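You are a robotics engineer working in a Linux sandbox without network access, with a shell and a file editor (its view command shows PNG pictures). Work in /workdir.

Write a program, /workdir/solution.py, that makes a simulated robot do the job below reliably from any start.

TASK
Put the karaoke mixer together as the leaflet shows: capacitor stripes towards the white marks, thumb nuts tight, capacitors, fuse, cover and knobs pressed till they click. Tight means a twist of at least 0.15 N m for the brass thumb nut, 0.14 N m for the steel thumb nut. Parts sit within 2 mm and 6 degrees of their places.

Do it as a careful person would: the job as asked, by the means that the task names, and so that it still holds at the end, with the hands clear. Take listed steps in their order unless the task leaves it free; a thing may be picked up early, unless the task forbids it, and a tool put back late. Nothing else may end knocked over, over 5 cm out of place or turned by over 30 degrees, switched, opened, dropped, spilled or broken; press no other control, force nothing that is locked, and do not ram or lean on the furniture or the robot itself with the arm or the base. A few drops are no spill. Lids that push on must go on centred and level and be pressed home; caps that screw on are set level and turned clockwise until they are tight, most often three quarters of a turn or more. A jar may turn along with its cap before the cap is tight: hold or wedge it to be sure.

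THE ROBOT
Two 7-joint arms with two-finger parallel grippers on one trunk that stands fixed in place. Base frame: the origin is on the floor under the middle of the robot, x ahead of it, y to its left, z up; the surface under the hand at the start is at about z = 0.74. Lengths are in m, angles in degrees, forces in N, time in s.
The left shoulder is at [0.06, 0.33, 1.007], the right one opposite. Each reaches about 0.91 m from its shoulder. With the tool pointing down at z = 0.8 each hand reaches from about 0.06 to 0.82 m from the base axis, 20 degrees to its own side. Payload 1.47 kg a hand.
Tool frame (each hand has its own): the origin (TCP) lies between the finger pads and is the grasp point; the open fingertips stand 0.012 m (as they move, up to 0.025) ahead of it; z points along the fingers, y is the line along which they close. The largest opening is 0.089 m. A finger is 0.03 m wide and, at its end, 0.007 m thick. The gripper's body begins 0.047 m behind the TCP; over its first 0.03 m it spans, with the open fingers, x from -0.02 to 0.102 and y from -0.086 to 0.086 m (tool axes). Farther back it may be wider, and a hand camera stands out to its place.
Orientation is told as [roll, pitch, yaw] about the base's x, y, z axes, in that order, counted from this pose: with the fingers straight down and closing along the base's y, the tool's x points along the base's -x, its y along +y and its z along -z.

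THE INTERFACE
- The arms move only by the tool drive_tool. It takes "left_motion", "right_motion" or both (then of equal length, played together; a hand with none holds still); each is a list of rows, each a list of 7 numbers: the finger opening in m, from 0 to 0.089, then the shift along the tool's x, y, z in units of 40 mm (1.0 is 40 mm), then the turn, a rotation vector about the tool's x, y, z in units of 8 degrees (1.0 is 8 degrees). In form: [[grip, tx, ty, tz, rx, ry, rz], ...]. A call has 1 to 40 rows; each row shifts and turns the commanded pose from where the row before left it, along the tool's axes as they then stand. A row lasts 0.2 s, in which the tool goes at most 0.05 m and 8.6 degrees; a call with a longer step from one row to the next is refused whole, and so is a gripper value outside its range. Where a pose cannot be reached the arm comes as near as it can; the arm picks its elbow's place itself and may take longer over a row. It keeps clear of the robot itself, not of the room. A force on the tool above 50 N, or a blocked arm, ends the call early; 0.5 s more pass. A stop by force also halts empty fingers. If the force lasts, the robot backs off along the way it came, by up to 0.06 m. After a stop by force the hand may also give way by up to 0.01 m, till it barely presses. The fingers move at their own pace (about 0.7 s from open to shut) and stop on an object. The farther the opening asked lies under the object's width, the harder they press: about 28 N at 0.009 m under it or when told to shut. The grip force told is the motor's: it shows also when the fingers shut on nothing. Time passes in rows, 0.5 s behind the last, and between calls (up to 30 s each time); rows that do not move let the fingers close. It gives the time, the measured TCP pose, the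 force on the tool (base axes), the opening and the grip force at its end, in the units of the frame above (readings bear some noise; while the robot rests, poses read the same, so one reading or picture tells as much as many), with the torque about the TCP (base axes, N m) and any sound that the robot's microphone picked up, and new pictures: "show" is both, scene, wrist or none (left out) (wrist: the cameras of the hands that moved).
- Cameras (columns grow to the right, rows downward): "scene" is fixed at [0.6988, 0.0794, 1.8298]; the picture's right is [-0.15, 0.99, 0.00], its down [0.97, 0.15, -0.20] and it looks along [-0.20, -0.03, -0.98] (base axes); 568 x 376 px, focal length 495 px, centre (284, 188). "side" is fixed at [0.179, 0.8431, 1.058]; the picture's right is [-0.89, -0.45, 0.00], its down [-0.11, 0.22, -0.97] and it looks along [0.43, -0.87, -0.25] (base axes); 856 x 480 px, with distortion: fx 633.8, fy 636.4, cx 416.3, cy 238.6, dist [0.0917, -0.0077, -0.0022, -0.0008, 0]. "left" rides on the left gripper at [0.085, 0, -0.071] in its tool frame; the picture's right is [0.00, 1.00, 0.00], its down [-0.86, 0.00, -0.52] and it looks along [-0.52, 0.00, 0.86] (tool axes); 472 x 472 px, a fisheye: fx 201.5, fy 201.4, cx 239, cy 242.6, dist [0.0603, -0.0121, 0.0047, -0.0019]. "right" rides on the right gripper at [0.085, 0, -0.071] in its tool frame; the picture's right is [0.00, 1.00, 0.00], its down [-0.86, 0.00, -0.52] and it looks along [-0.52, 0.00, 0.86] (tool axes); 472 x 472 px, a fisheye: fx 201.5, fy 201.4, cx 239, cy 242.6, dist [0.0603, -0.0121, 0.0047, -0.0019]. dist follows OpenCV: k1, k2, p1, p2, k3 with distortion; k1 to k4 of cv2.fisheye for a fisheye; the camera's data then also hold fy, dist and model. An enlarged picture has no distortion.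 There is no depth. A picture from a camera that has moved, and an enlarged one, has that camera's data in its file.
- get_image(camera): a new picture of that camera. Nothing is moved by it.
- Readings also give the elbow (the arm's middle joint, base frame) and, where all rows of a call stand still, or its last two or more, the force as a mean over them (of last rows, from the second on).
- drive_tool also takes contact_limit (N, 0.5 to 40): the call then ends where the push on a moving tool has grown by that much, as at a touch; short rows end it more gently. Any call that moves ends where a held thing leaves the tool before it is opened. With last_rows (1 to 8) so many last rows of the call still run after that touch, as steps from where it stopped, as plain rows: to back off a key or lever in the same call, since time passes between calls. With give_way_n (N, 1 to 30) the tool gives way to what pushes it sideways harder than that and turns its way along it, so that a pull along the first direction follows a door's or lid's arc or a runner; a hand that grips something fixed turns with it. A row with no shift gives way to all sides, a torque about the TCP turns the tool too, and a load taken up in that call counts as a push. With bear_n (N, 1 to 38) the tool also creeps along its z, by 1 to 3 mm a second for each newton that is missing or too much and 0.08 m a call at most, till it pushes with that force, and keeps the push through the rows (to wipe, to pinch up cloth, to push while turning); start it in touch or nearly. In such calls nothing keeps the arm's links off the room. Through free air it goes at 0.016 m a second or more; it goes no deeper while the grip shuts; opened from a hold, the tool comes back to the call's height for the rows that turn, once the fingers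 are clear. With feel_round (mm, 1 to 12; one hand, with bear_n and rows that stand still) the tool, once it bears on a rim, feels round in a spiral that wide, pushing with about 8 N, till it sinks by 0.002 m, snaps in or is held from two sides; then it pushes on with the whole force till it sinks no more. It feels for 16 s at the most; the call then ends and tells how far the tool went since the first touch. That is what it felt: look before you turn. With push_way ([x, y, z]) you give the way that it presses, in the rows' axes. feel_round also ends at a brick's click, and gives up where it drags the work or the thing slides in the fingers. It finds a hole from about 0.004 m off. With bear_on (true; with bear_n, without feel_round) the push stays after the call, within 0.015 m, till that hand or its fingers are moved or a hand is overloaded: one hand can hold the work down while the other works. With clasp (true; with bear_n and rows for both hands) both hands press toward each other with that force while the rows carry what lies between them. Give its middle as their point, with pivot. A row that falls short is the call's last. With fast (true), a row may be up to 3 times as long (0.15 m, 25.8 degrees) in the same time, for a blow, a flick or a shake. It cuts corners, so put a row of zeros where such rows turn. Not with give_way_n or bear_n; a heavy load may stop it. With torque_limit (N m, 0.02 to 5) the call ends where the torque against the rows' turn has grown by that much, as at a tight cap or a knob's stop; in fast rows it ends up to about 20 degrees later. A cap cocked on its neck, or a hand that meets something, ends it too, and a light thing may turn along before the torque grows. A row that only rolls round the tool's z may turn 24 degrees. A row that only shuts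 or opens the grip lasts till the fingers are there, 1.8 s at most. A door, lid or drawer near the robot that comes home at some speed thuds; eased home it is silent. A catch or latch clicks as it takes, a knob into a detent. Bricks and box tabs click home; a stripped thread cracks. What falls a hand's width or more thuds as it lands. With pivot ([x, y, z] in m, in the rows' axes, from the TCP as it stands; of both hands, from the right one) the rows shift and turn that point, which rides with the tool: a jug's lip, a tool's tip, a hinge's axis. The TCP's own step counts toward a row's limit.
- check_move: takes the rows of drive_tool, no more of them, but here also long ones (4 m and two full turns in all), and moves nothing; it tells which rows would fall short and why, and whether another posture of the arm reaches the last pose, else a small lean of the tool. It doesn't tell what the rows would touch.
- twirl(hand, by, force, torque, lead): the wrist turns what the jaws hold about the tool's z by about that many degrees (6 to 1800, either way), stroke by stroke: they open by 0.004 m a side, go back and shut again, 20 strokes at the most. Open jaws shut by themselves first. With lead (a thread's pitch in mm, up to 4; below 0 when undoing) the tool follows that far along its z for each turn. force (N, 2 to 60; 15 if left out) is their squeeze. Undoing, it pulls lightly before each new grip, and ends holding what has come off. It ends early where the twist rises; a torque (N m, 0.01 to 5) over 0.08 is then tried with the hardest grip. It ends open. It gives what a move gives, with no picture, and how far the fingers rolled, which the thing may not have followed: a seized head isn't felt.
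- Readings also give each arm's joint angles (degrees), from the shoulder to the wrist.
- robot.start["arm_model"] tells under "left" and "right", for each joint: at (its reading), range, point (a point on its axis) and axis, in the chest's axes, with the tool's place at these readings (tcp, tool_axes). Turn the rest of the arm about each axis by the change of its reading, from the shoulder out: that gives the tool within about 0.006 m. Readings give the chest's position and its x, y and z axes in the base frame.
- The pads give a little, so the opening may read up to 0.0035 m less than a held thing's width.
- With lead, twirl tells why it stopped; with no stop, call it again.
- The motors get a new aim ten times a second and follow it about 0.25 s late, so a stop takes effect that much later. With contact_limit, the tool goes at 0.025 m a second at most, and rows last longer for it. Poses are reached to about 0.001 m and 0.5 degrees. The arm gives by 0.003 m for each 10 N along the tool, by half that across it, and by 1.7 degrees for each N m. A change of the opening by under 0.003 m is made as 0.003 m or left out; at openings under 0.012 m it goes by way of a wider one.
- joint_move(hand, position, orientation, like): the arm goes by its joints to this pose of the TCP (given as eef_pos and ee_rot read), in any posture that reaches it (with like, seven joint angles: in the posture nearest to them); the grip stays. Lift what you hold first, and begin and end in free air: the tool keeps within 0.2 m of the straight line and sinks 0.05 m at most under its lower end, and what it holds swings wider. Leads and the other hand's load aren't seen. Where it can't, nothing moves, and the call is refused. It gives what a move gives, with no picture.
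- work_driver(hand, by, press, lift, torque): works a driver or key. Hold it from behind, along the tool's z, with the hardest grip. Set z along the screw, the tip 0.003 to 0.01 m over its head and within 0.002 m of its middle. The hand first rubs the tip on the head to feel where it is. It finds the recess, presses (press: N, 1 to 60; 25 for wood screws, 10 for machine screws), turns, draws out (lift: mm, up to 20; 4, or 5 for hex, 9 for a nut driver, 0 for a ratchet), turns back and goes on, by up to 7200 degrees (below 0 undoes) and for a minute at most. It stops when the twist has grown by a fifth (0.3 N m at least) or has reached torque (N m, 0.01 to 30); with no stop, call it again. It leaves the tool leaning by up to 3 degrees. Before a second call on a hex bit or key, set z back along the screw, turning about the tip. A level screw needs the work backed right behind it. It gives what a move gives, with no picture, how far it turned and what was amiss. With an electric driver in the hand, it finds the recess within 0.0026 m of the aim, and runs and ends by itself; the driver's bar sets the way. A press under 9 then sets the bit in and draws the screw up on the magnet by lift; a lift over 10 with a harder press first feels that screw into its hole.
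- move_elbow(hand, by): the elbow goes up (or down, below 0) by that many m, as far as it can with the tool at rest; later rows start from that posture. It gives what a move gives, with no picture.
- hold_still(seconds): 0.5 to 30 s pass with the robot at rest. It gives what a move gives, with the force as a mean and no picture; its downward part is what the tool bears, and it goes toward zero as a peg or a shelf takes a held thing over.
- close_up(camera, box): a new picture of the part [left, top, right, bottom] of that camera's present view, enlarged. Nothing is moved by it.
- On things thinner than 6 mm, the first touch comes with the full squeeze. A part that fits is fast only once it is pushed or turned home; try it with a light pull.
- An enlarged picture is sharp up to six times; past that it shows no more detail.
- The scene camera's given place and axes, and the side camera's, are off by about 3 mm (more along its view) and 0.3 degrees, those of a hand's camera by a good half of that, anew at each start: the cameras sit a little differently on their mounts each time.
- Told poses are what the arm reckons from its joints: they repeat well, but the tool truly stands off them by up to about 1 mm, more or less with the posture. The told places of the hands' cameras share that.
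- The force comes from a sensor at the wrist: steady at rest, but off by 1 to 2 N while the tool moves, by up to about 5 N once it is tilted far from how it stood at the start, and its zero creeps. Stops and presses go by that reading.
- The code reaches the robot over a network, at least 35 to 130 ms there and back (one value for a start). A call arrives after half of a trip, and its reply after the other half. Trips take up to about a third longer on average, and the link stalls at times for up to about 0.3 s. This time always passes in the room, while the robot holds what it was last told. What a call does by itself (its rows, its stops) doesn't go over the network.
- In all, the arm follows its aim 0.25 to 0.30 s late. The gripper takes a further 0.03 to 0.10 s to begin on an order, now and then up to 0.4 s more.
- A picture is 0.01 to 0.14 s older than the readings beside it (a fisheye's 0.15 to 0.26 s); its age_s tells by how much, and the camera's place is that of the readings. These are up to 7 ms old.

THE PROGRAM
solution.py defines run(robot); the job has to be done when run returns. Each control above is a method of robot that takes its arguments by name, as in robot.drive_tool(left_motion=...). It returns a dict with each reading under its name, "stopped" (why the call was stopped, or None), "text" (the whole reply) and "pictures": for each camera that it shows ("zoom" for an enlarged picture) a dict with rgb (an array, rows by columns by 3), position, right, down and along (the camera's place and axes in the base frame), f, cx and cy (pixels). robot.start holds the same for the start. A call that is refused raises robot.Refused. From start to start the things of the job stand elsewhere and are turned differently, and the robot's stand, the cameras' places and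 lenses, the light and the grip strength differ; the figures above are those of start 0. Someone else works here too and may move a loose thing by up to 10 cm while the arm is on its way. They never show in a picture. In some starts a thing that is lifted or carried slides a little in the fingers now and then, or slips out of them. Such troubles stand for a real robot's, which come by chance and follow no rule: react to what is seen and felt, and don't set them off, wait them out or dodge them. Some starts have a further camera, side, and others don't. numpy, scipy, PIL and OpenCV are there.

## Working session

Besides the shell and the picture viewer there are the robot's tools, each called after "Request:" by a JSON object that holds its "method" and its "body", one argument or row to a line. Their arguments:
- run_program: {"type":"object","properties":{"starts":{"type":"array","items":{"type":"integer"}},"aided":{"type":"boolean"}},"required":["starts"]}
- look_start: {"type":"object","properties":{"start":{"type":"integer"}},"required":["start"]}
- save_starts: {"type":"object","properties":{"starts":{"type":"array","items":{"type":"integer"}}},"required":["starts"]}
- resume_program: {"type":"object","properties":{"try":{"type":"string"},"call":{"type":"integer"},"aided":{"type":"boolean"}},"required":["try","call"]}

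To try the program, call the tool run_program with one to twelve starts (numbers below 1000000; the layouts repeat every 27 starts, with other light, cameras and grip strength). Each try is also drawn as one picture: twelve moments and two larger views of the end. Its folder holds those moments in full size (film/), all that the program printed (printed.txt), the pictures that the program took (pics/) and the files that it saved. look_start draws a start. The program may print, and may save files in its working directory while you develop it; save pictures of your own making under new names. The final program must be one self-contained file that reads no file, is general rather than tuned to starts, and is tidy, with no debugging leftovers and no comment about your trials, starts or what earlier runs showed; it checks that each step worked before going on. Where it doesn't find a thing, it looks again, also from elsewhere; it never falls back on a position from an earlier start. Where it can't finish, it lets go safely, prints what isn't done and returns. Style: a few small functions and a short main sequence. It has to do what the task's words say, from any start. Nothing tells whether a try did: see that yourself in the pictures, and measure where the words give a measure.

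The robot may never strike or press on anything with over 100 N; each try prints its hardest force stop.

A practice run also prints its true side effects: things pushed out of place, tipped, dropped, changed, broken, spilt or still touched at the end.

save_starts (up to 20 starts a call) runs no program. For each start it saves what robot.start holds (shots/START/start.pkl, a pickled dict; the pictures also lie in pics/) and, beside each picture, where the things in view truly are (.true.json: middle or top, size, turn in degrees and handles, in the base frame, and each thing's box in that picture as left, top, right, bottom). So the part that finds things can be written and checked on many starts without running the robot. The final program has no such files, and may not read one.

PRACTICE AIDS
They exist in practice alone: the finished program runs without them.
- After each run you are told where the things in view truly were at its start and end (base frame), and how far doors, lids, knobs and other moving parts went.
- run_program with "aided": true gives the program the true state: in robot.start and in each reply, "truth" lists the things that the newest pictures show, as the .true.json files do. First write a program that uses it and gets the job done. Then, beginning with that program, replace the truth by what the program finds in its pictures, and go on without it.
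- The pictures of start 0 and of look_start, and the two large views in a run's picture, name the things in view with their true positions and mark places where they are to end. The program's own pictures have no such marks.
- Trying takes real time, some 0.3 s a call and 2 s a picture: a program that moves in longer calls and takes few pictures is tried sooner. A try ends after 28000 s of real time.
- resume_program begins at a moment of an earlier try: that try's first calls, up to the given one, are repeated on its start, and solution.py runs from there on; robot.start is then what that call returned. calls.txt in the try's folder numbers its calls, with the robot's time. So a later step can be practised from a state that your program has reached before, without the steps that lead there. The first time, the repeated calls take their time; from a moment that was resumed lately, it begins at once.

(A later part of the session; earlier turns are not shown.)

```bash
cd /workdir && cat src/h_steps.py
```

```text
# ---------------------------------------------------------------- handling the parts

def inspect(bench, arm, thing):
    """Measures a thing from close by. If it is not there, looks around for it."""
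    score, pose = sharpen(thing.kind, thing.pose, arm.look(thing.regions(14), bench.bodies(thing)), 3, 5)
    log("inspect", thing.kind.name, round(score, 2), (pose - thing.pose)[:3, 3], turn_of(pose @ inverse(thing.pose))[2].round(1))
    if score < (thing.kind.sure if thing.settled() else PLAIN + 0.03):
        recheck(bench, thing)
        raise Setback(f"the {thing.kind.name} is not where it was seen")
    thing.pose = pose


def hover(bench, part, planner):
    """Brings a hand over a part and measures it from there; gives the plan that the planner then has for it."""
    plan = planner()
    for _ in range(3):
        arm, before = plan.arm, part.pose @ plan.grasp.approach
        arm.opening = max(plan.grasp.opening, 66)
        travel(bench, arm, shift(z=CRUISE - BENCH - part.kind.grip[2] / 2) @ before)
        inspect(bench, arm, part)
        plan = planner() or plan
        if plan.arm is arm and near(before, part.pose @ plan.grasp.approach, 9, 12):
            return plan
    raise Setback("its place stays unclear")


def grip(arm, part, grasp):
    """Goes down round a part and closes the fingers on it; gives the part's pose in the tool's frame."""
    pick = part.pose @ grasp.approach
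    depth = part.region()[:, 2].max() - apply(pick, skin(grasp.opening))[:, 2].min()
    arm.opening = grasp.opening
    up = part.pose[:3, 2] if upright(part.pose) else UP
    arm.move(shift(*up * (min(depth, 25) + 4)) @ pick, step=12)
    arm.follow(shift(z=0 if upright(part.pose) else -2.5) @ pick, contact_limit=4)
    log("at pick", (inverse(pick) @ arm.pose)[:3, 3])
    if (arm.pose - pick)[2, 3] > 2.5:
        raise Setback("the fingers met something on the way down")
    arm.set_fingers(grasp.width - 11)
    log("gripped", round(arm.width, 1), grasp.width)
    if not -4 < arm.width - grasp.width < 2 + 0.13 * grasp.width:
        raise Setback("the fingers did not close on it")
    arm.level = inverse(arm.pose) @ tool_pose(apply(arm.pose, 20 * UP), yaw_of(arm.pose))
    return shift(*(inverse(arm.pose) @ pick)[:3, 3] * (1, 0, 1)) @ inverse(grasp.tool)


def held(arm):
    return Thing(arm.load.kind, arm.pose @ arm.load.pose)


def measure_load(arm, views):
    """Measures how the part sits in the fingers: a long one in full, a small one along the bench that it stood on.

    Gives how far a small one seems to have shifted, as its one view does not tell that from a slide downwards."""
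    part, frame, small = held(arm), arm.pose @ arm.level, len(views) == 1
    if small:
        pose = slide(part.kind, part.pose, views, frame, (3, 0, 0.02, 0, 0.05, 0))[1]
    else:
        pose = fit(*part.body(), views, (3, 1, 2, 3, 3, 0.3), frame, (4, 3, 3, *REACHES))
    log("in hand" if part.pose[2, 3] > 750 else "at grip", 0, (inverse(frame) @ (pose - part.pose))[:3, 3], turn_of(inverse(arm.pose) @ pose @ inverse(arm.load.pose)), agreement(part.kind.solids, part.kind.mark, pose, views)[0].round(2), round(arm.width, 1))
    arm.load.pose = inverse(arm.pose) @ pose
    return small * length((pose - part.pose)[:3, 3])


def let_go(arm):
    arm.load = None
    arm.set_fingers(arm.width + 8)
    lift(arm)


def lower(arm, goal):
    """Goes slowly down to a little under the goal, or to a touch."""
    arm.follow(shift(z=-2) @ goal, step=3, contact_limit=4)
    log("lowered", (arm.pose - goal)[:3, 3])


def push(arm, force, **options):
    """Builds up this force downwards and eases off again. A hard push aims a little inwards, as the arm gives outwards."""
    inwards = (arm.shoulder - arm.pose[:3, 3]) * (1, 1, 0)
    way = (((0.2 if force > 10 else 0) * inwards / length(inwards) - UP) @ arm.pose[:3, :3]).tolist()
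    log("before", arm.pose[:3, 3], REC.last[arm.name + "_force"])
    arm.drive([STILL] * 10, bear_n=force, push_way=way, **options)
    log("bore", force, options, arm.pose[:3, 3], REC.last[arm.name + "_force"])
    arm.drive([STILL] * 4, bear_n=1, push_way=way)
    log("eased", arm.pose[:3, 3], REC.last[arm.name + "_force"])


def set_down(bench, arm, goal):
    """Puts the part in the fingers on the bench."""
    place = goal @ inverse(arm.load.pose)
    travel(bench, arm, shift(z=35) @ place)
    lower(arm, shift(z=-10) @ place)
    bench.things.append(Thing(arm.load.kind, goal))
    let_go(arm)


def fetch(bench, step):
    """Takes the part for a step in a grip that suits its seat; gives the arm, and the seat on the mixer."""
    for _ in range(4):
        part = look_for(bench, step.kind)
        plan = hover(bench, part, lambda: choose(bench, part, step))
        arm, hold = plan.arm, grip(plan.arm, part, plan.grasp)
        arm.load, arm.source = Thing(part.kind, hold), part.pose
        bench.things.remove(part)
        if plan.direct:
            measure_load(arm, arm.look(held(arm).regions(12)))
            return arm, inverse(bench.mixer.pose) @ plan.goal
        set_down(bench, arm, plan.goal)
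    raise Setback("no grip on it suits its seat")


def free_hands(bench):
    """Looks for a part that has fallen, sets down one that is still held, and lifts the hands clear."""
    for arm in bench.arms:
        if arm.load and not arm.holds():
            lost, arm.load = held(arm), None
            look_for_fallen(bench, lost)
        elif arm.load:
            terrain = Terrain(bench)
            goals = np.array([*free_poses(terrain, arm.load.kind, rests(arm.load.kind)[0]), arm.source])
            places = goals @ inverse(arm.load.pose)
            set_down(bench, arm, goals[(arm.strain(places) + terrain.clash(places, skin(round(arm.width) + 7))).argmin()])
        elif arm.pose[2, 3] < CRUISE + 10:
            let_go(arm)


# ---------------------------------------------------------------- fitting the parts

def measure_mixer(bench, views, part):
    """The pose of the mixer as these views show it, with this part before it; None if they do not show it."""
    mixer, views = bench.mixer, [view.behind([part.body()]) for view in views]
    score, pose = sharpen(replace(mixer.kind, mark=None), mixer.pose, views, 5, 5)
    log("mixer", round(score, 2), (pose - mixer.pose)[:3, 3], turn_of(pose @ inverse(mixer.pose))[2].round(1))
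    if score < FAINT:
        return None
    mixer.pose = pose
    return fit(*mixer.body(), views, (3, 3, 2, 0.01, 0.01, 2))


def line_up(bench, arm, step, seat):
    """Measures the part in the fingers and the mixer, and brings one just over the other.

    Gives the tool's pose for the part at home. A wide part is first held aside, as it would hide the mixer."""
    gap = step.entry - step.seat[2]
    aside = -90 if step.kind.spans[1] > 50 else 0
    travel(bench, arm, shift(aside, 0, gap + 8) @ bench.mixer.pose @ seat @ inverse(arm.load.pose))
    views = arm.look([*held(arm).regions(12), bench.mixer.region()], bench.bodies(bench.mixer))
    if measure_load(arm, views[:-1]) > 0.9:
        raise Setback("it has slid in the fingers")
    mixer = measure_mixer(bench, views, held(arm))
    if mixer is None:
        recheck(bench, bench.mixer)
        raise Setback("the mixer is not where it was seen")
    goal = mixer @ seat @ inverse(arm.load.pose)
    arm.move(shift(z=gap + 8) @ goal, shift(z=gap + 2) @ goal, step=5)
    return goal


def sink(arm, step, goal):
    """Brings the part in the fingers down into its seat, with a push and by feeling round if it needs that."""
    def is_in():
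        return arm.clicks or (arm.pose - goal)[2, 3] < (8.5 if step.torque else 1.8)

    arm.clicks = 0
    lower(arm, goal)
    for options in ({}, {}, {"feel_round": 3}):
        if not is_in():
            push(arm, step.force or 8, **options)
        if not is_in():
            lower(arm, shift(z=(goal - arm.pose)[2, 3]) @ arm.pose)
    log("SUNK", arm.clicks, (arm.pose - goal)[:3, 3])
    if not is_in():
        raise Setback("it does not go into its seat")
    if step.force and not arm.clicks:
        push(arm, step.force)


def screw(arm, step, goal):
    """Turns a thumb nut down; tells whether the twist has reached the step's torque."""
    arm.load = None
    for _ in range(6):
        reply = arm.read(arm.robot.twirl(hand=arm.name, by=720, force=15, torque=step.torque, lead=0.6))
        log("twirled", (arm.pose - goal)[:3, 3], yaw_of(arm.pose).round(), yaw_of(goal).round(), arm.roll, arm.width)
        if "rose to the torque" in reply["text"]:
            return True
        arm.opening = step.kind.spans[0] + 9
        arm.follow(shift(z=1.5) @ goal)
    return False


def press_top(bench, arm, step):
    """Presses on the top of a part at its seat, with shut fingers; tells whether it has clicked."""
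    top, yaw = apply(bench.mixer.pose, step.seat + corners(step.kind.solids)[-1] * UP), yaw_of(arm.pose)
    arm.opening = 0
    travel(bench, arm, tool_pose(top + 38 * UP, yaw))
    lower(arm, tool_pose(top + 24 * UP, yaw))
    push(arm, 34)
    log("top press", arm.clicks, arm.pose[2, 3] - top[2] - 24)
    lift(arm)
    return arm.clicks > 0


def is_seated(bench, step, seat, look):
    """Whether the views that this look gives of some regions show the part at its seat."""
    kind, part = step.kind, Thing(step.kind, bench.mixer.pose @ seat)
    views = look([*part.regions(14), bench.mixer.region()])
    mixer = measure_mixer(bench, views, part)
    home = part.pose if mixer is None else mixer @ seat
    score, pose = slide(kind, home, views[:-1], home, (0.1, 0.1, 3, 0.1, 0.1, 1 if kind.symmetry else 0))
    log("CHECK", kind.name, 0, (inverse(home) @ pose)[:3, 3], turn_of(inverse(home) @ pose), score.round(2))
    return score > FAINT and near(pose, home, 3.5, 8)


def confirm(bench, arm, step, seat):
    """Makes sure that the part is at its seat; looks a second time from high above if in doubt."""
    arm.opening = 66
    arm.follow(shift(z=10) @ arm.pose)
    part = Thing(step.kind, bench.mixer.pose @ seat)
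    looks = (lambda regions: arm.look(regions, bench.bodies(bench.mixer)),
             lambda regions: overlook(bench, *part.pose[:2, 3] - (120, 0), regions, bench.mixer))
    if not any(is_seated(bench, step, seat, look) for look in looks):
        look_for_fallen(bench, part)
        raise Setback("it is not to be seen at its seat")


def reject(bench, kind, pose):
    """Notes a part that has to come out again. One that has fallen before and has like ends may be upside down."""
    wrong_way = kind in bench.fallen & {CAPACITOR, BRASS_NUT, STEEL_NUT}
    bench.things.append(Thing(kind, pose @ overturned(kind) if wrong_way else pose))
    bench.fallen.add(kind)


def install(bench):
    """Fetches the part for the next step, seats and fastens it, and checks that it is home."""
    step = bench.todo[0]
    log("=====", step.kind.name, save(bench))
    look_for(bench, bench.chassis)
    arm, seat = fetch(bench, step)
    goal = line_up(bench, arm, step, seat)
    sink(arm, step, goal)
    loose = step.torque and not screw(arm, step, goal)
    let_go(arm)
    if loose or step.force and not (arm.clicks or press_top(bench, arm, step)):
        reject(bench, step.kind, bench.mixer.pose @ seat)
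        raise Setback("it does not get tight" if loose else "it does not click")
    confirm(bench, arm, step, seat)
    bench.tick_off()


def prepare(bench):
    """Looks over the bench, and draws the chassis nearer by its middle rib if its studs are too far off."""
    look_for(bench, LEAFLET)
    look_for(bench, CHASSIS)
    log("missing", [k.name for k in bench.missing()], save(bench))
    if pull_plan(bench):
        plan = hover(bench, bench.mixer, lambda: pull_plan(bench))
        log("pull", (plan.goal - bench.mixer.pose)[:3, 3], plan.cost)
        arm, hold = plan.arm, grip(plan.arm, bench.mixer, plan.grasp)
        goal = plan.goal @ inverse(hold)
        arm.follow(shift(z=3) @ arm.pose, shift(z=3) @ goal, goal, contact_limit=25)
        log("pulled", (arm.pose - goal)[:3, 3], REC.last[arm.name + "_force"])
        bench.mixer.pose = shift(*(arm.pose - goal)[:2, 3]) @ plan.goal
        let_go(arm)
        inspect(bench, arm, bench.mixer)


def park(bench):
    for arm in sorted(bench.arms, key=lambda arm: arm.pose[2, 3]):
        travel(bench, arm, arm.home)


def attempt(robot, bench, action):
    """Does the action with free hands, and tries again after a setback; tells whether it worked."""
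    for tries_left in range(11, -1, -1):
        try:
            free_hands(bench)
            action(bench)
            return True
        except (Setback, robot.Refused) as setback:
            log("SETBACK", setback)
            if isinstance(setback, DeadEnd) or not tries_left:
                print("Cannot go on:", setback)
                return False
            for arm in bench.arms:
                arm.shunned.append(arm.aim)


def run(robot):
    bench = Bench(robot)
    going = attempt(robot, bench, calibrate) and attempt(robot, bench, prepare)
    while going and bench.todo:
        going = attempt(robot, bench, install)
    attempt(robot, bench, park)
    log("END", len(bench.todo))
    print("Not done: " + ", ".join(step.kind.name for step in bench.todo) if bench.todo else "The mixer is put together.")
```

```bash
cd /workdir && cat src/c_vision.py src/d_arm.py
```

```text
# ---------------------------------------------------------------- seeing

HUES = {"red": 357, "orange": 22, "tan": 33, "brass": 45, "green": 135, "cyan": 205, "blue": 228}
REACHES = (2, 1.5, 1, 1, 0.7, 0.5)
NONE = np.zeros((1, 3))


def camera_pose(picture):
    pose = shift(*np.multiply(picture["position"], 1000))
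    pose[:3, :3] = Rotation.from_matrix(np.c_[picture["right"], picture["down"], picture["along"]]).as_matrix()
    return pose


def sample(image, pixels):
    return cv2.remap(image, pixels, None, cv2.INTER_LINEAR, borderMode=cv2.BORDER_REPLICATE)


class View:
    """An enlarged picture, the camera's pose and the bodies (solids, pose) that may block its sight."""

    def __init__(self, picture, pose, blockers):
        self.rgb = cv2.GaussianBlur(picture["rgb"].astype(np.float32), (0, 0), 0.8)
        self.pose, self.eye, self.focal = pose, pose[:3, 3], picture["f"]
        self.matrix = pose[:3, :3] @ [[self.focal, 0, 0], [0, self.focal, 0], [picture["cx"], picture["cy"], 1]]
        self.blockers, self.maps = [], {}
        self.block(blockers)

    def block(self, bodies):
        for solids, pose in bodies:
            pixels = self.project(apply(pose, corners(solids)))
            self.blockers.append((pixels.min(0), pixels.max(0), (solids, pose)))

    def behind(self, bodies):
        """The same view with these bodies in the way, too."""
        view = copy(self)
        view.blockers = list(self.blockers)
        view.block(bodies)
        return view

    def project(self, points, shifts=0 * UP):
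        points, shifts = np.float32((points - self.eye) @ self.matrix), np.float32(shifts @ self.matrix)
        x, y, depth = (points[..., axis] + shifts[..., axis] for axis in range(3))
        depth = np.maximum(depth, np.float32(1))
        return np.stack([x / depth, y / depth], -1)

    def rays(self, pixels):
        return np.c_[pixels, np.ones(len(pixels))] @ inverse(self.matrix)

    def pixel_size(self, point):
        return max((point - self.eye) @ self.pose[:3, 2], 50) / self.focal

    def frames(self, pixels):
        """Whether the region of these pixels reaches into the picture."""
        pixels = pixels.reshape(-1, 2)
        return (pixels.max(0) > 0).all() and (pixels.min(0) < self.rgb.shape[1::-1]).all()

    def inside(self, pixels):
        (rows, columns, _), x, y = self.rgb.shape, pixels[..., 0], pixels[..., 1]
        return (x > 3) & (x < columns - 4) & (y > 3) & (y < rows - 4)

    def unblocked(self, points):
        pixels = self.project(points)
        low, high = pixels.min(0, initial=np.inf), pixels.max(0, initial=-np.inf)
        bodies = [body for start, end, body in self.blockers if (start < high).all() and (end > low).all()]
        return in_sight(bodies, self.eye, points)

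    def shows(self, points):
        return self.inside(self.project(points)) & self.unblocked(points)

    def likeness(self, colour):
        """How much each pixel has that colour, 0 to 1, with the grey bench taken as white."""
        if colour not in self.maps:
            pixels = self.rgb[::5, ::5].reshape(-1, 3) + 1
            greyness = pixels.min(1) / pixels.max(1)
            greys = pixels[greyness >= min(0.65, np.quantile(greyness, 0.7))]
            white = np.median(greys[greys[:, 1] >= 0.6 * np.quantile(greys[:, 1], 0.9)], 0)
            hue, saturation, value = cv2.split(cv2.cvtColor(self.rgb / white, cv2.COLOR_RGB2HSV))
            vivid, black = np.clip((saturation - 0.12) / 0.25, 0, 1), np.clip((0.8 - value) / 0.4, 0, 1)
            self.maps.update(black=black, pale=(1 - vivid) * np.clip((value - 0.4) / 0.3, 0, 1))
            for name, middle in HUES.items():
                self.maps[name] = vivid * (value > 0.12) * np.clip((abs(abs(hue - middle) - 180) - 162) / 9, 0, 1)
        return self.maps[colour]

    def edge_map(self, blur):
        """For each pixel, the doubled angle across the edge there, as a vector that is long for plain edges."""
        if blur not in self.maps and blur > 1:
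            self.maps[blur] = np.clip(cv2.GaussianBlur(self.edge_map(1), (0, 0), 0.5 * blur) * blur ** 0.6, -1, 1)
        elif blur not in self.maps:
            right, down = cv2.Sobel(self.rgb, -1, 1, 0) / 8, cv2.Sobel(self.rgb, -1, 0, 1) / 8
            products = right ** 2 - down ** 2, 2 * right * down, right ** 2 + down ** 2
            cos, sin, strength = (sum(cv2.split(each)) for each in products)
            strength = cv2.dilate(strength, np.ones((3, 3)))[..., None]
            self.maps[blur] = cv2.merge([cos, sin]) / (strength + 2 * np.sqrt(strength) + 1)
        return self.maps[blur]

    def darkness(self, rim, shifts, reach):
        """How much darker the picture is just inside these points of a rim than just outside, for each shift."""
        pixels, grey = self.project(rim, shifts[:, None]), np.sqrt(self.rgb[..., 1])
        spokes = pixels - pixels.mean(1, keepdims=True)
        spokes *= 2 * reach / self.pixel_size(rim[0]) / length(spokes)[..., None]
        return ((sample(grey, pixels + spokes) - sample(grey, pixels - spokes)) * self.inside(pixels)).mean(1)

    def surface(self, solids, pose):
        """Points that a body shows to this view, and some beside it, by the colour to expect."""
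        middle, size, angle = cv2.minAreaRect(self.project(apply(pose, corners(solids))))
        box = cv2.boxPoints((middle, tuple(np.add(size, 0.25 * min(size))), angle))
        spread = np.outer(np.arange(150 + 20 * len(solids)), (0.7548777, 0.5698403)) % 1
        rays = self.rays(box[0] + spread @ (box[[1, 3]] - box[0])) * self.pixel_size(pose[:3, 3]) * self.focal
        enter = entries(solids, apply(inverse(pose), self.eye), apply(inverse(pose), self.eye + rays))
        hit = np.isfinite(enter.min(0))
        colours = np.where(hit, np.array([solid.colour or "" for solid in solids])[enter.argmin(0)], "other")
        points = self.eye + rays * np.where(hit, enter.min(0), 1)[:, None]
        return {colour: points[colours == colour] for colour in set(colours) - {""}}

    def edges(self, solids, pose):
        """The edge points of a body that this view shows, and the edges' directions, in the body's frame."""
        points, ways = outline(solids, apply(inverse(pose), self.eye), np.clip(max(solids[0].half) / 20, 0.6, 2))
        shown = self.shows(apply(pose, points))
        return points[shown], ways[shown]

    def nearest_edges(self, points, ways, reach):
        """For each edge point: the direction across it, how far off the picture's edge is, and how plain."""
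        across = np.cross(points - self.eye, ways)
        across /= length(across)[:, None] + 1e-9
        pixel = self.pixel_size(points.mean(0))
        reach = max(reach, 2 * pixel)
        offsets = np.arange(-reach - pixel, reach + 1.1 * pixel, pixel / 2)
        lines = points[:, None] + offsets[:, None] * across[:, None]
        profile = sum(sample(self.rgb, self.project(lines, k * pixel * ways[:, None])) for k in (-1.5, 0, 1.5)) / 3
        slope = length(profile[:, 2:] - profile[:, :-2])
        before, here, after = slope[:, :-2], slope[:, 1:-1], slope[:, 2:]
        peaks = here * ((here > before) & (here >= after))
        best = np.arange(len(points)), (peaks * np.exp(-(offsets[2:-2] / reach) ** 2)).argmax(1)
        between = np.clip((after - before)[best] / (abs(2 * here - before - after)[best] + 1e-6), -1, 1)
        return across, offsets[2:-2][best[1]] + between * pixel / 4, np.clip((peaks[best] - 2) / 8, 0, 1)

    def pulls(self, pose, edges, reach, frame):
        """Weighted equations (last column: the right side) for a nudge in this frame that brings the edges home."""
        points = apply(pose, edges[0])
        across, gap, plain = self.nearest_edges(points, edges[1] @ pose[:3, :3].T, reach)
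        pixel = self.pixel_size(points.mean(0))
        weight = np.sqrt(plain / (1 + (gap / max(0.4 * reach, 0.6 * pixel)) ** 2)) / (0.3 + pixel)
        lever = np.radians(np.cross(points - frame[:3, 3], across))
        return weight[:, None] * np.column_stack([across @ frame[:3, :3], lever @ frame[:3, :3], gap])


def fit(solids, guess, views, slack, frame=None, reaches=REACHES):
    """Draws a body onto the edges in the views, by a nudge in the frame's axes of about the slack at most."""
    frame = shift(*guess[:3, 3]) if frame is None else frame
    outlines = [(view, view.edges(solids, guess)) for view in views]
    pose, moved, stiffness = guess, np.zeros(6), 1 / np.maximum(slack, 0.001)
    for reach in reaches:
        pulls = [view.pulls(pose, edges, reach, frame) for view, edges in outlines if len(edges[0])]
        equations = np.vstack([*pulls, np.c_[np.diag(stiffness), -moved * stiffness]])
        moved += np.linalg.lstsq(equations[:, :-1], equations[:, -1], rcond=None)[0]
        pose = frame @ nudge(moved) @ inverse(frame) @ guess
    return pose


def agreement(solids, mark, pose, views, shifts=NONE, blur=0.3):
    """How well a body's edges and colours agree with the views, 0 to 1, for each shift of its pose.

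    Without a colour to mark it only the edges count, and a fair number of them will do for the whole."""
    sums, counts, wholes = defaultdict(float), defaultdict(float), defaultdict(float)
    for view in views:
        if not view.frames(view.project(apply(pose, corners(solids)), shifts[:, None])):
            continue
        points, ways = outline(solids, apply(inverse(pose), view.eye), max(blur, max(solids[0].half) / 25, 1.2))
        points, ways = apply(pose, points), ways @ pose[:3, :3].T
        along = 2 * np.radians(bearing((view.project(points, ways) - view.project(points)).T))
        edge_map = view.edge_map(2 ** round(np.log2(np.clip(blur / view.pixel_size(pose[:3, 3]), 1, 16))))
        for name, points in {"edges": points, **(view.surface(solids, pose) if mark else {})}.items():
            pixels = view.project(points, shifts[:, None])
            if name == "edges":
                found = sample(edge_map, pixels)
                found = -found[..., 0] * np.cos(along) - found[..., 1] * np.sin(along)
            else:
                found = 1 - sample(view.likeness(mark), pixels) if name == "other" else sample(view.likeness(name), pixels)
            shown = view.inside(pixels) & view.unblocked(points)
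            sums[name] += (found * shown).sum(1)
            counts[name] += shown.sum(1)
            wholes[name] = max(wholes[name], len(points)) if mark else 120
    means = {name: sums[name] / np.maximum(counts[name], 0.6 * wholes[name]) for name in sums}
    edges, marked = means.pop("edges", np.zeros(len(shifts))), means.pop(mark, 0)
    return (2 * edges + marked + sum(means.values()) / max(len(means), 1)) / 4 if mark else edges


def best_of(kind, pose, views, shifts, blur, turns=NONE, pivot=UP):
    """The best (agreement, pose) among these shifts and these turns about the pivot."""
    poses = [shift(*pivot) @ turn(*by) @ shift(*-pivot) @ pose for by in turns]
    scores = np.array([agreement(kind.solids, kind.mark, each, views, shifts, blur) for each in poses])
    best, place = np.unravel_index(scores.argmax(), scores.shape)
    return scores.max(), shift(*shifts[place]) @ poses[best]


def best_first(rated_things):
    return sorted(rated_things, key=lambda each: -each[0])


def symmetry(kind, pose):
    return kind.symmetry if abs(pose[2, 2]) > 0.7 else 1


def with_stripe(pose, views):
    """The pose of a standing capacitor, turned so that its -y points at the white wedge on its top.

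    The light patch on the rim tells roughly where that is, unless the fingers shade it; the wedge's sides tell exactly."""
    angles = np.radians(np.arange(360))
    circle = np.c_[np.sin(angles), -np.cos(angles), 0 * angles]
    patch, sides = np.zeros((2, 360))
    for view in views:
        top = fit(CAPACITOR.solids[1:], pose, [view], (1, 1, 0, 0, 0, 0), reaches=REACHES[2:])
        rings = apply(top, [radius * circle + 32 * UP for radius in (5, 5.5, 6, 7.8, 8.2, 8.6)])
        light = np.sqrt(sample(view.rgb, view.project(rings)))
        if view.shows(rings[4]).all():
            patch += correlate1d(light[3:].min(2).mean(0), np.repeat([-1, 1, -1], [26, 51, 26]), mode="wrap")
        if view.shows(rings[0]).all():
            sides += length(correlate1d(light, np.arange(-3, 4), axis=1, mode="wrap")).sum(0)
    yaws = patch.argmax() + np.array(sorted(range(-24, 25), key=abs))
    return pose @ turn(z=yaws[(np.roll(sides, 25) * np.roll(sides, -25))[yaws % 360].argmax()])


def rated(kind, pose, views):
    """A fitted pose with its agreement before it."""
    pose = with_stripe(pose, views) if kind is CAPACITOR and pose[2, 2] > 0.7 else pose
    return agreement(kind.solids, kind.mark, pose, views)[0], pose


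def sharpen(kind, pose, views, step, twist):
    """Tries ever smaller shifts and turns on the bench around a rough pose, and ends with a fit."""
    turns = np.outer(range(-2, 3), UP) if symmetry(kind, pose) else NONE
    while step > 1.3:
        step, twist, middle = step / 2.5, twist / 2.5, apply(pose, kind.solids[0].middle)
        pose = best_of(kind, pose, views, grid(5 * step, step), step, twist * turns, middle)[1]
    return rated(kind, fit(kind.solids, pose, views, (3, 3, 0, 0, 0, 5 if turns.any() else 0)), views)


def tumble(kind, pose, views):
    """Like sharpen, for a thing that may lie higher, lower or aslant. It takes views from several sides."""
    size = max(kind.solids[0].half)
    for step in np.geomspace(2 + size / 20, 0.7, 7):
        for axis in pose[:3, :3 if kind.symmetry else 2].T:
            turns, middle = np.outer(range(-2, 3), axis) * step * 80 / (size + 10), apply(pose, kind.solids[0].middle)
            pose = best_of(kind, pose, views, lattice(2, step), step, turns, middle)[1]
    return rated(kind, fit(kind.solids, pose, views, (2, 2, 2, 3, 3, 3)), views)


def slide(kind, guess, views, frame, slack):
    """The (agreement, pose) of a thing that is most likely near the guess, but may be off along the axis with the most slack."""
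    shifts = np.outer(np.arange(-10, 10, 0.5), frame[:3, np.argmax(slack)])
    rough = best_of(kind, guess, views, shifts, 0.6)[1]
    close, far = (rated(kind, fit(kind.solids, start, views, slack, frame, REACHES[2:]), views) for start in (guess, rough))
    return far if far[0] > close[0] + 0.03 else close


def sightings(mark, height, views):
    """Places at that height where a patch of this solid's size and colour shows, plainest first."""
    found = []
    for view in views:
        size = min(mark.half[:2]) * view.focal / (view.eye[2] - height)
        likeness = view.likeness(mark.colour)
        patch = cv2.stackBlur(likeness, (int(2.5 * size) | 1,) * 2) - cv2.blur(likeness, (int(6 * size) | 1,) * 2)
        rows, columns = np.nonzero((patch > 0.08) & (patch == cv2.dilate(patch, np.ones((int(3 * size) | 1,) * 2))))
        rays = view.rays(np.c_[columns, rows])
        places = view.eye + rays * (height - view.eye[2]) / rays[:, 2:]
        shown = view.shows(places) & (length(places - view.eye) < 600)
        found += zip(patch[rows, columns][shown], places[shown])
    places = np.zeros((0, 3))
    for _, place in best_first(found):
        if (length(places - place) > max(mark.half[:2])).all():
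            places = np.vstack([places, place])
    return places


def landmark(kind, rest):
    """The solid to look out for: the marked one if that faces up, else the body, or the shadow of a pale body."""
    if rest[2, 2] > 0.1:
        return next(solid for solid in kind.solids if solid.colour == kind.mark)
    body = kind.solids[0]
    return body._replace(middle=corners(kind.solids).mean(0), colour="black" if body.colour == "pale" else body.colour)


def search(kind, rest, floor, views, vacant):
    """Where a thing may be that rests in this way on a floor at this height: (agreement, pose), best first."""
    mark = landmark(kind, rest)
    middle, step = apply(rest, mark.middle), max(1.5, min(mark.half[:2]) / 4, max(mark.half) / 14)
    shifts = grid(0.8 * max(mark.half) + 2 * step, step)
    yaws = np.arange(0, 360 / symmetry(kind, rest), 12) if symmetry(kind, rest) else [0]
    yaws = np.arange(-24, 25, 4) if kind is LEAFLET else yaws
    places = [place for place in sightings(mark, floor + middle[2], views) if vacant(*place[:2], floor)]
    sketch = replace(kind, solids=kind.solids[:8])
    rough = [best_of(sketch, shift(*place - middle) @ rest, views, shifts, step, np.outer(some, UP), place)
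             for place in places[:150 // len(yaws)] for some in np.array_split(yaws, 1 + len(yaws) // 6)]
    rough = best_first(each for each in rough if vacant(*each[1][:2, 3], floor))
    return best_first(sharpen(kind, pose, views, step, 12) for score, pose in rough[:12] if score > 0.7 * rough[0][0])


# ---------------------------------------------------------------- the arms

DOWN = np.diag([-1.0, 1.0, -1.0, 1.0])
STILL = [0.0] * 6
CAMERA = block(93.5, 0, 35, 32, -99, -66)
TIP = np.vstack([np.linspace(*ends, 12) for ends in (  # the outline that a wide open fingertip shows to the camera
    ((-14.65, 44.4, 0), (-14.65, 44.4, 8)), ((-10, 44.4, 10.58), (10, 44.4, 10.58)),
    ((15, 47.6, 10.45), (15, 50.8, 10.45)), ((15, 52, 8), (15, 52, 0)))])


def tool_pose(place, yaw, lean=(0, 0, 0)):
    return shift(*place) @ turn(*lean) @ turn(z=yaw) @ DOWN


def yaw_of(poses):
    return bearing([poses[..., 1, 1] - poses[..., 0, 0], -poses[..., 1, 0] - poses[..., 0, 1]])


def lean_of(pose):
    return turn_of(pose @ DOWN @ turn(z=-yaw_of(pose)))


def fingertip(width):
    """How far the fingertips stand ahead of the tool's origin at this opening."""
    return np.interp(width, [0, 20, 30, 50, 70, 88.8], [24.8, 25.6, 25.2, 23, 18.8, 12.4])


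def hand(width):
    tip = fingertip(width)
    finger = ((1.1, 29, 2.2, 38.5, 1.7), (4.75, 29.4, 5.1, 38.5, 0.9), (9.6, 29, 4.6, 38.5, 17.5),
              (10, 30, 20, 55, 39), (15, 30, 40, 70, 53), (22 - width / 19, 30, 64 - width / 9.5, 100, 68))
    return [*[block(0, side * (width / 2 + y), broad, thick, tip - start, tip - end)
              for side in (-1, 1) for y, broad, thick, start, end in finger],
            block(4, 0, 48, 98, -130, -47), block(-42, 0, 24, 34, -118, -81), drum(0, 0, 90, -300, -130)]


@cache
def skin(width):
    """Points all over the hand, closest on the fingers."""
    *blocks, wrist = hand(width)
    return np.vstack([*[faces(solid, 4 if solid.half[1] < 3 else 8) for solid in (*blocks, CAMERA)], rims(wrist, 8)[:, :3]])


class Arm:
    def __init__(self, robot, name):
        self.robot, self.name, self.side = robot, name, 1 if name == "left" else -1
        model = robot.start["arm_model"][name]
        self.shoulder = 1000 * np.add(robot.start["chest position"], model["point"][0])
        self.roll_sense = -np.sign(np.dot(model["axis"][6], model["tool_axes"][2]))
        self.aim = self.home = tool_pose((400, 420 * self.side, 950), 45 * self.side)
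        self.opening, self.clicks = 89, 0
        self.read(robot.start)
        self.lens = robot.start["pictures"][name]
        self.mount = inverse(self.pose) @ camera_pose(self.lens)
        self.load = None    # the part in the fingers, with its pose in the tool's frame
        self.source = None  # the pose from which that part was taken
        self.level = None   # how an upright tool stood in the tool's frame when the part was gripped
        self.shunned = []   # poses at which something went wrong

    def read(self, reply):
        self.pose = shift(*np.multiply(reply[self.name + "_eef_pos"], 1000))
        self.pose[:3, :3] = Rotation.from_euler("xyz", reply[self.name + "_ee_rot"], degrees=True).as_matrix()
        self.pose = self.pose @ DOWN
        self.width = 1000 * reply[self.name + "_gripper_width"]
        self.elbow = np.multiply(reply[self.name + "_elbow"], 1000)
        self.joints = reply[self.name + "_joint angles"]
        self.roll = 180 + self.roll_sense * self.joints[6]
        self.clicks += any(sound in str(reply.get("heard")) for sound in ("snap", "click"))
        return reply

    def roll_at(self, poses):
        """The last joint's angle at these poses: 0 and 360 are its stops, with the camera towards the shoulder."""
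        return (yaw_of(poses) - bearing((poses[..., :3, 3] - self.shoulder).T).T) % 360

    def strain(self, poses):
        """A cost that grows near a shunned pose, the end of the reach, the last joint's stops and a straight wrist."""
        axis = poses[..., :3, 2]
        way = poses[..., :3, 3] - 247 * axis - self.shoulder
        stretch = np.hypot(length(np.cross(way, axis)) - 76, (way * axis).sum(-1))
        twist = abs(self.roll_at(poses) - 180) + 40 * length(axis[..., :2])
        outward = (way * axis)[..., :2].sum(-1) / length(way[..., :2])
        shun = sum(8 * np.exp(-(((poses - pose) * (1, 1, 1, 0.02)) ** 2).sum((-1, -2))) for pose in self.shunned)
        return (shun + np.interp(stretch, [180, 260, 590, 632, 645, 900], [100, 0, 0, 6, 100, 999])
                + np.interp(twist, [0, 145, 163, 173], [0, 1, 8, 100]) + np.interp(outward, [0.66, 0.78], [0, 100]))

    def unflip_wrist(self):
        """Brings a wrist that has folded over back to how it was at first, high above the bench."""
        place, yaw = np.array([480, 300 * self.side, 1020]), 90 * self.side
        self.follow(shift(z=100) @ self.pose, tool_pose(place, yaw))
        self.read(self.robot.joint_move(hand=self.name, position=(place / 1000).tolist(), orientation=[0, 0, yaw],
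                                        like=self.robot.start[self.name + "_joint angles"]))
        log("UNFLIPPED", self.joints)

    def raise_elbow(self):
        """Lifts an elbow that has swung aside, as the joints would soon run out of range with it there."""
        way = self.pose[:3, 3] - 247 * self.pose[:3, 2] - self.shoulder
        if abs(np.cross(way, self.elbow - self.shoulder)[2]) > 50 * length(way[:2]):
            self.read(self.robot.move_elbow(hand=self.name, by=0.2))
            log("elbow", REC.last[self.name + "_joint angles"], self.elbow)

    def path(self, goals, step):
        """Poses that lead through the goals, turning the way that keeps the last joint off its stops."""
        poses = [self.pose]
        roll = self.roll + wrapped(self.roll_at(self.pose) - self.roll)
        for goal in goals:
            start = poses[-1]
            lean, yaw, swing = lean_of(start), yaw_of(start), wrapped(yaw_of(goal) - yaw_of(start))
            roll += swing - bearing(goal[:3, 3] - self.shoulder) + bearing(start[:3, 3] - self.shoulder)
            if not -10 < roll < 370:
                swing, roll = swing + roll % 360 - roll, roll % 360
            way, sway = goal[:3, 3] - start[:3, 3], lean_of(goal) - lean
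            count = int(max(length(way) / step, (length(sway) + abs(swing)) / 8.3) + 0.999)
            poses += [tool_pose(start[:3, 3] + way * t, yaw + swing * t, lean + sway * t)
                      for t in np.linspace(0, 1, count + 1)[1:]]
        return poses

    def bulk(self):
        """Points on the hand and on what it holds, in the tool's frame."""
        return np.vstack([skin(round(max(self.width, self.opening))), *([self.load.region()] if self.load else [])])

    def holds(self):
        return self.width > self.opening + 3

    def drive(self, rows, **options):
        for first in range(0, len(rows), 40):
            motion = [[float(value) for value in (self.opening / 1000, *row)] for row in rows[first:first + 40]]
            reply = self.read(self.robot.drive_tool(**{self.name + "_motion": motion}, **options))
            if self.load and not self.holds():
                raise Setback(f"the {self.load.kind.name} left the fingers")
            if reply["stopped"]:
                break
        return reply

    def follow(self, *goals, step=45, **options):
        poses, self.aim = self.path(goals, step), goals[-1]
        steps = [inverse(a) @ b for a, b in zip(poses, poses[1:])]
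        return self.drive([[*(each[:3, 3] / 40), *(turn_of(each) / 8)] for each in steps] + [STILL], **options)

    def move(self, *goals, step=45):
        """Goes through the goals in free air, and makes sure that it arrives."""
        stopped = self.follow(*goals, step=step)["stopped"]
        if not stopped and near(self.pose, goals[-1], 25, 10) and not near(self.pose, goals[-1], 4, 3):
            self.follow(goals[-1])
        if not near(self.pose, goals[-1], 4, 3):
            if self.joints[5] < 0:
                self.unflip_wrist()
            raise Setback(f"the {self.name} hand did not get to its place")

    def set_fingers(self, opening):
        self.opening = round(np.clip(opening, 0, 89))
        self.drive([STILL])

    def look(self, regions, blockers=()):
        """Enlarged pictures of these regions, each given by some points, once the arm is at rest."""
        self.read(self.robot.hold_still(seconds=0.5))
        blockers = [(hand(self.width), self.pose), *blockers]
        return [View(self.close_up(points), self.pose @ self.mount, blockers) for points in regions]

    def look_at_tips(self):
        """The outline of each wide open fingertip and a view of it, both in the tool's frame."""
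        self.set_fingers(89)
        return [(tip, View(self.close_up(apply(self.pose, tip)), self.mount, [])) for tip in (TIP * (1, -1, 1), TIP)]

    def close_up(self, points):
        seen, lens = apply(inverse(self.pose @ self.mount), points), self.lens
        flat = np.clip(seen[:, :2] / np.maximum(seen[:, 2:], 1), -1.3, 1.3)
        square = (flat.max(0) + flat.min(0)) / 2 + CUBE[::2, :2] * np.clip(np.ptp(flat, axis=0).max() / 2, 0.15, 0.85)
        matrix = np.array([[lens["f"], 0, lens["cx"]], [0, lens["fy"], lens["cy"]], [0, 0, 1]])
        box = np.sort(cv2.fisheye.distortPoints(square[None], matrix, np.array(lens["dist"]))[0], 0)[1:3]
        box = np.clip(box, 0, lens["rgb"].shape[1::-1]).round().astype(int).ravel().tolist()
        return self.robot.close_up(camera=self.name, box=box)["pictures"]["zoom"]
```

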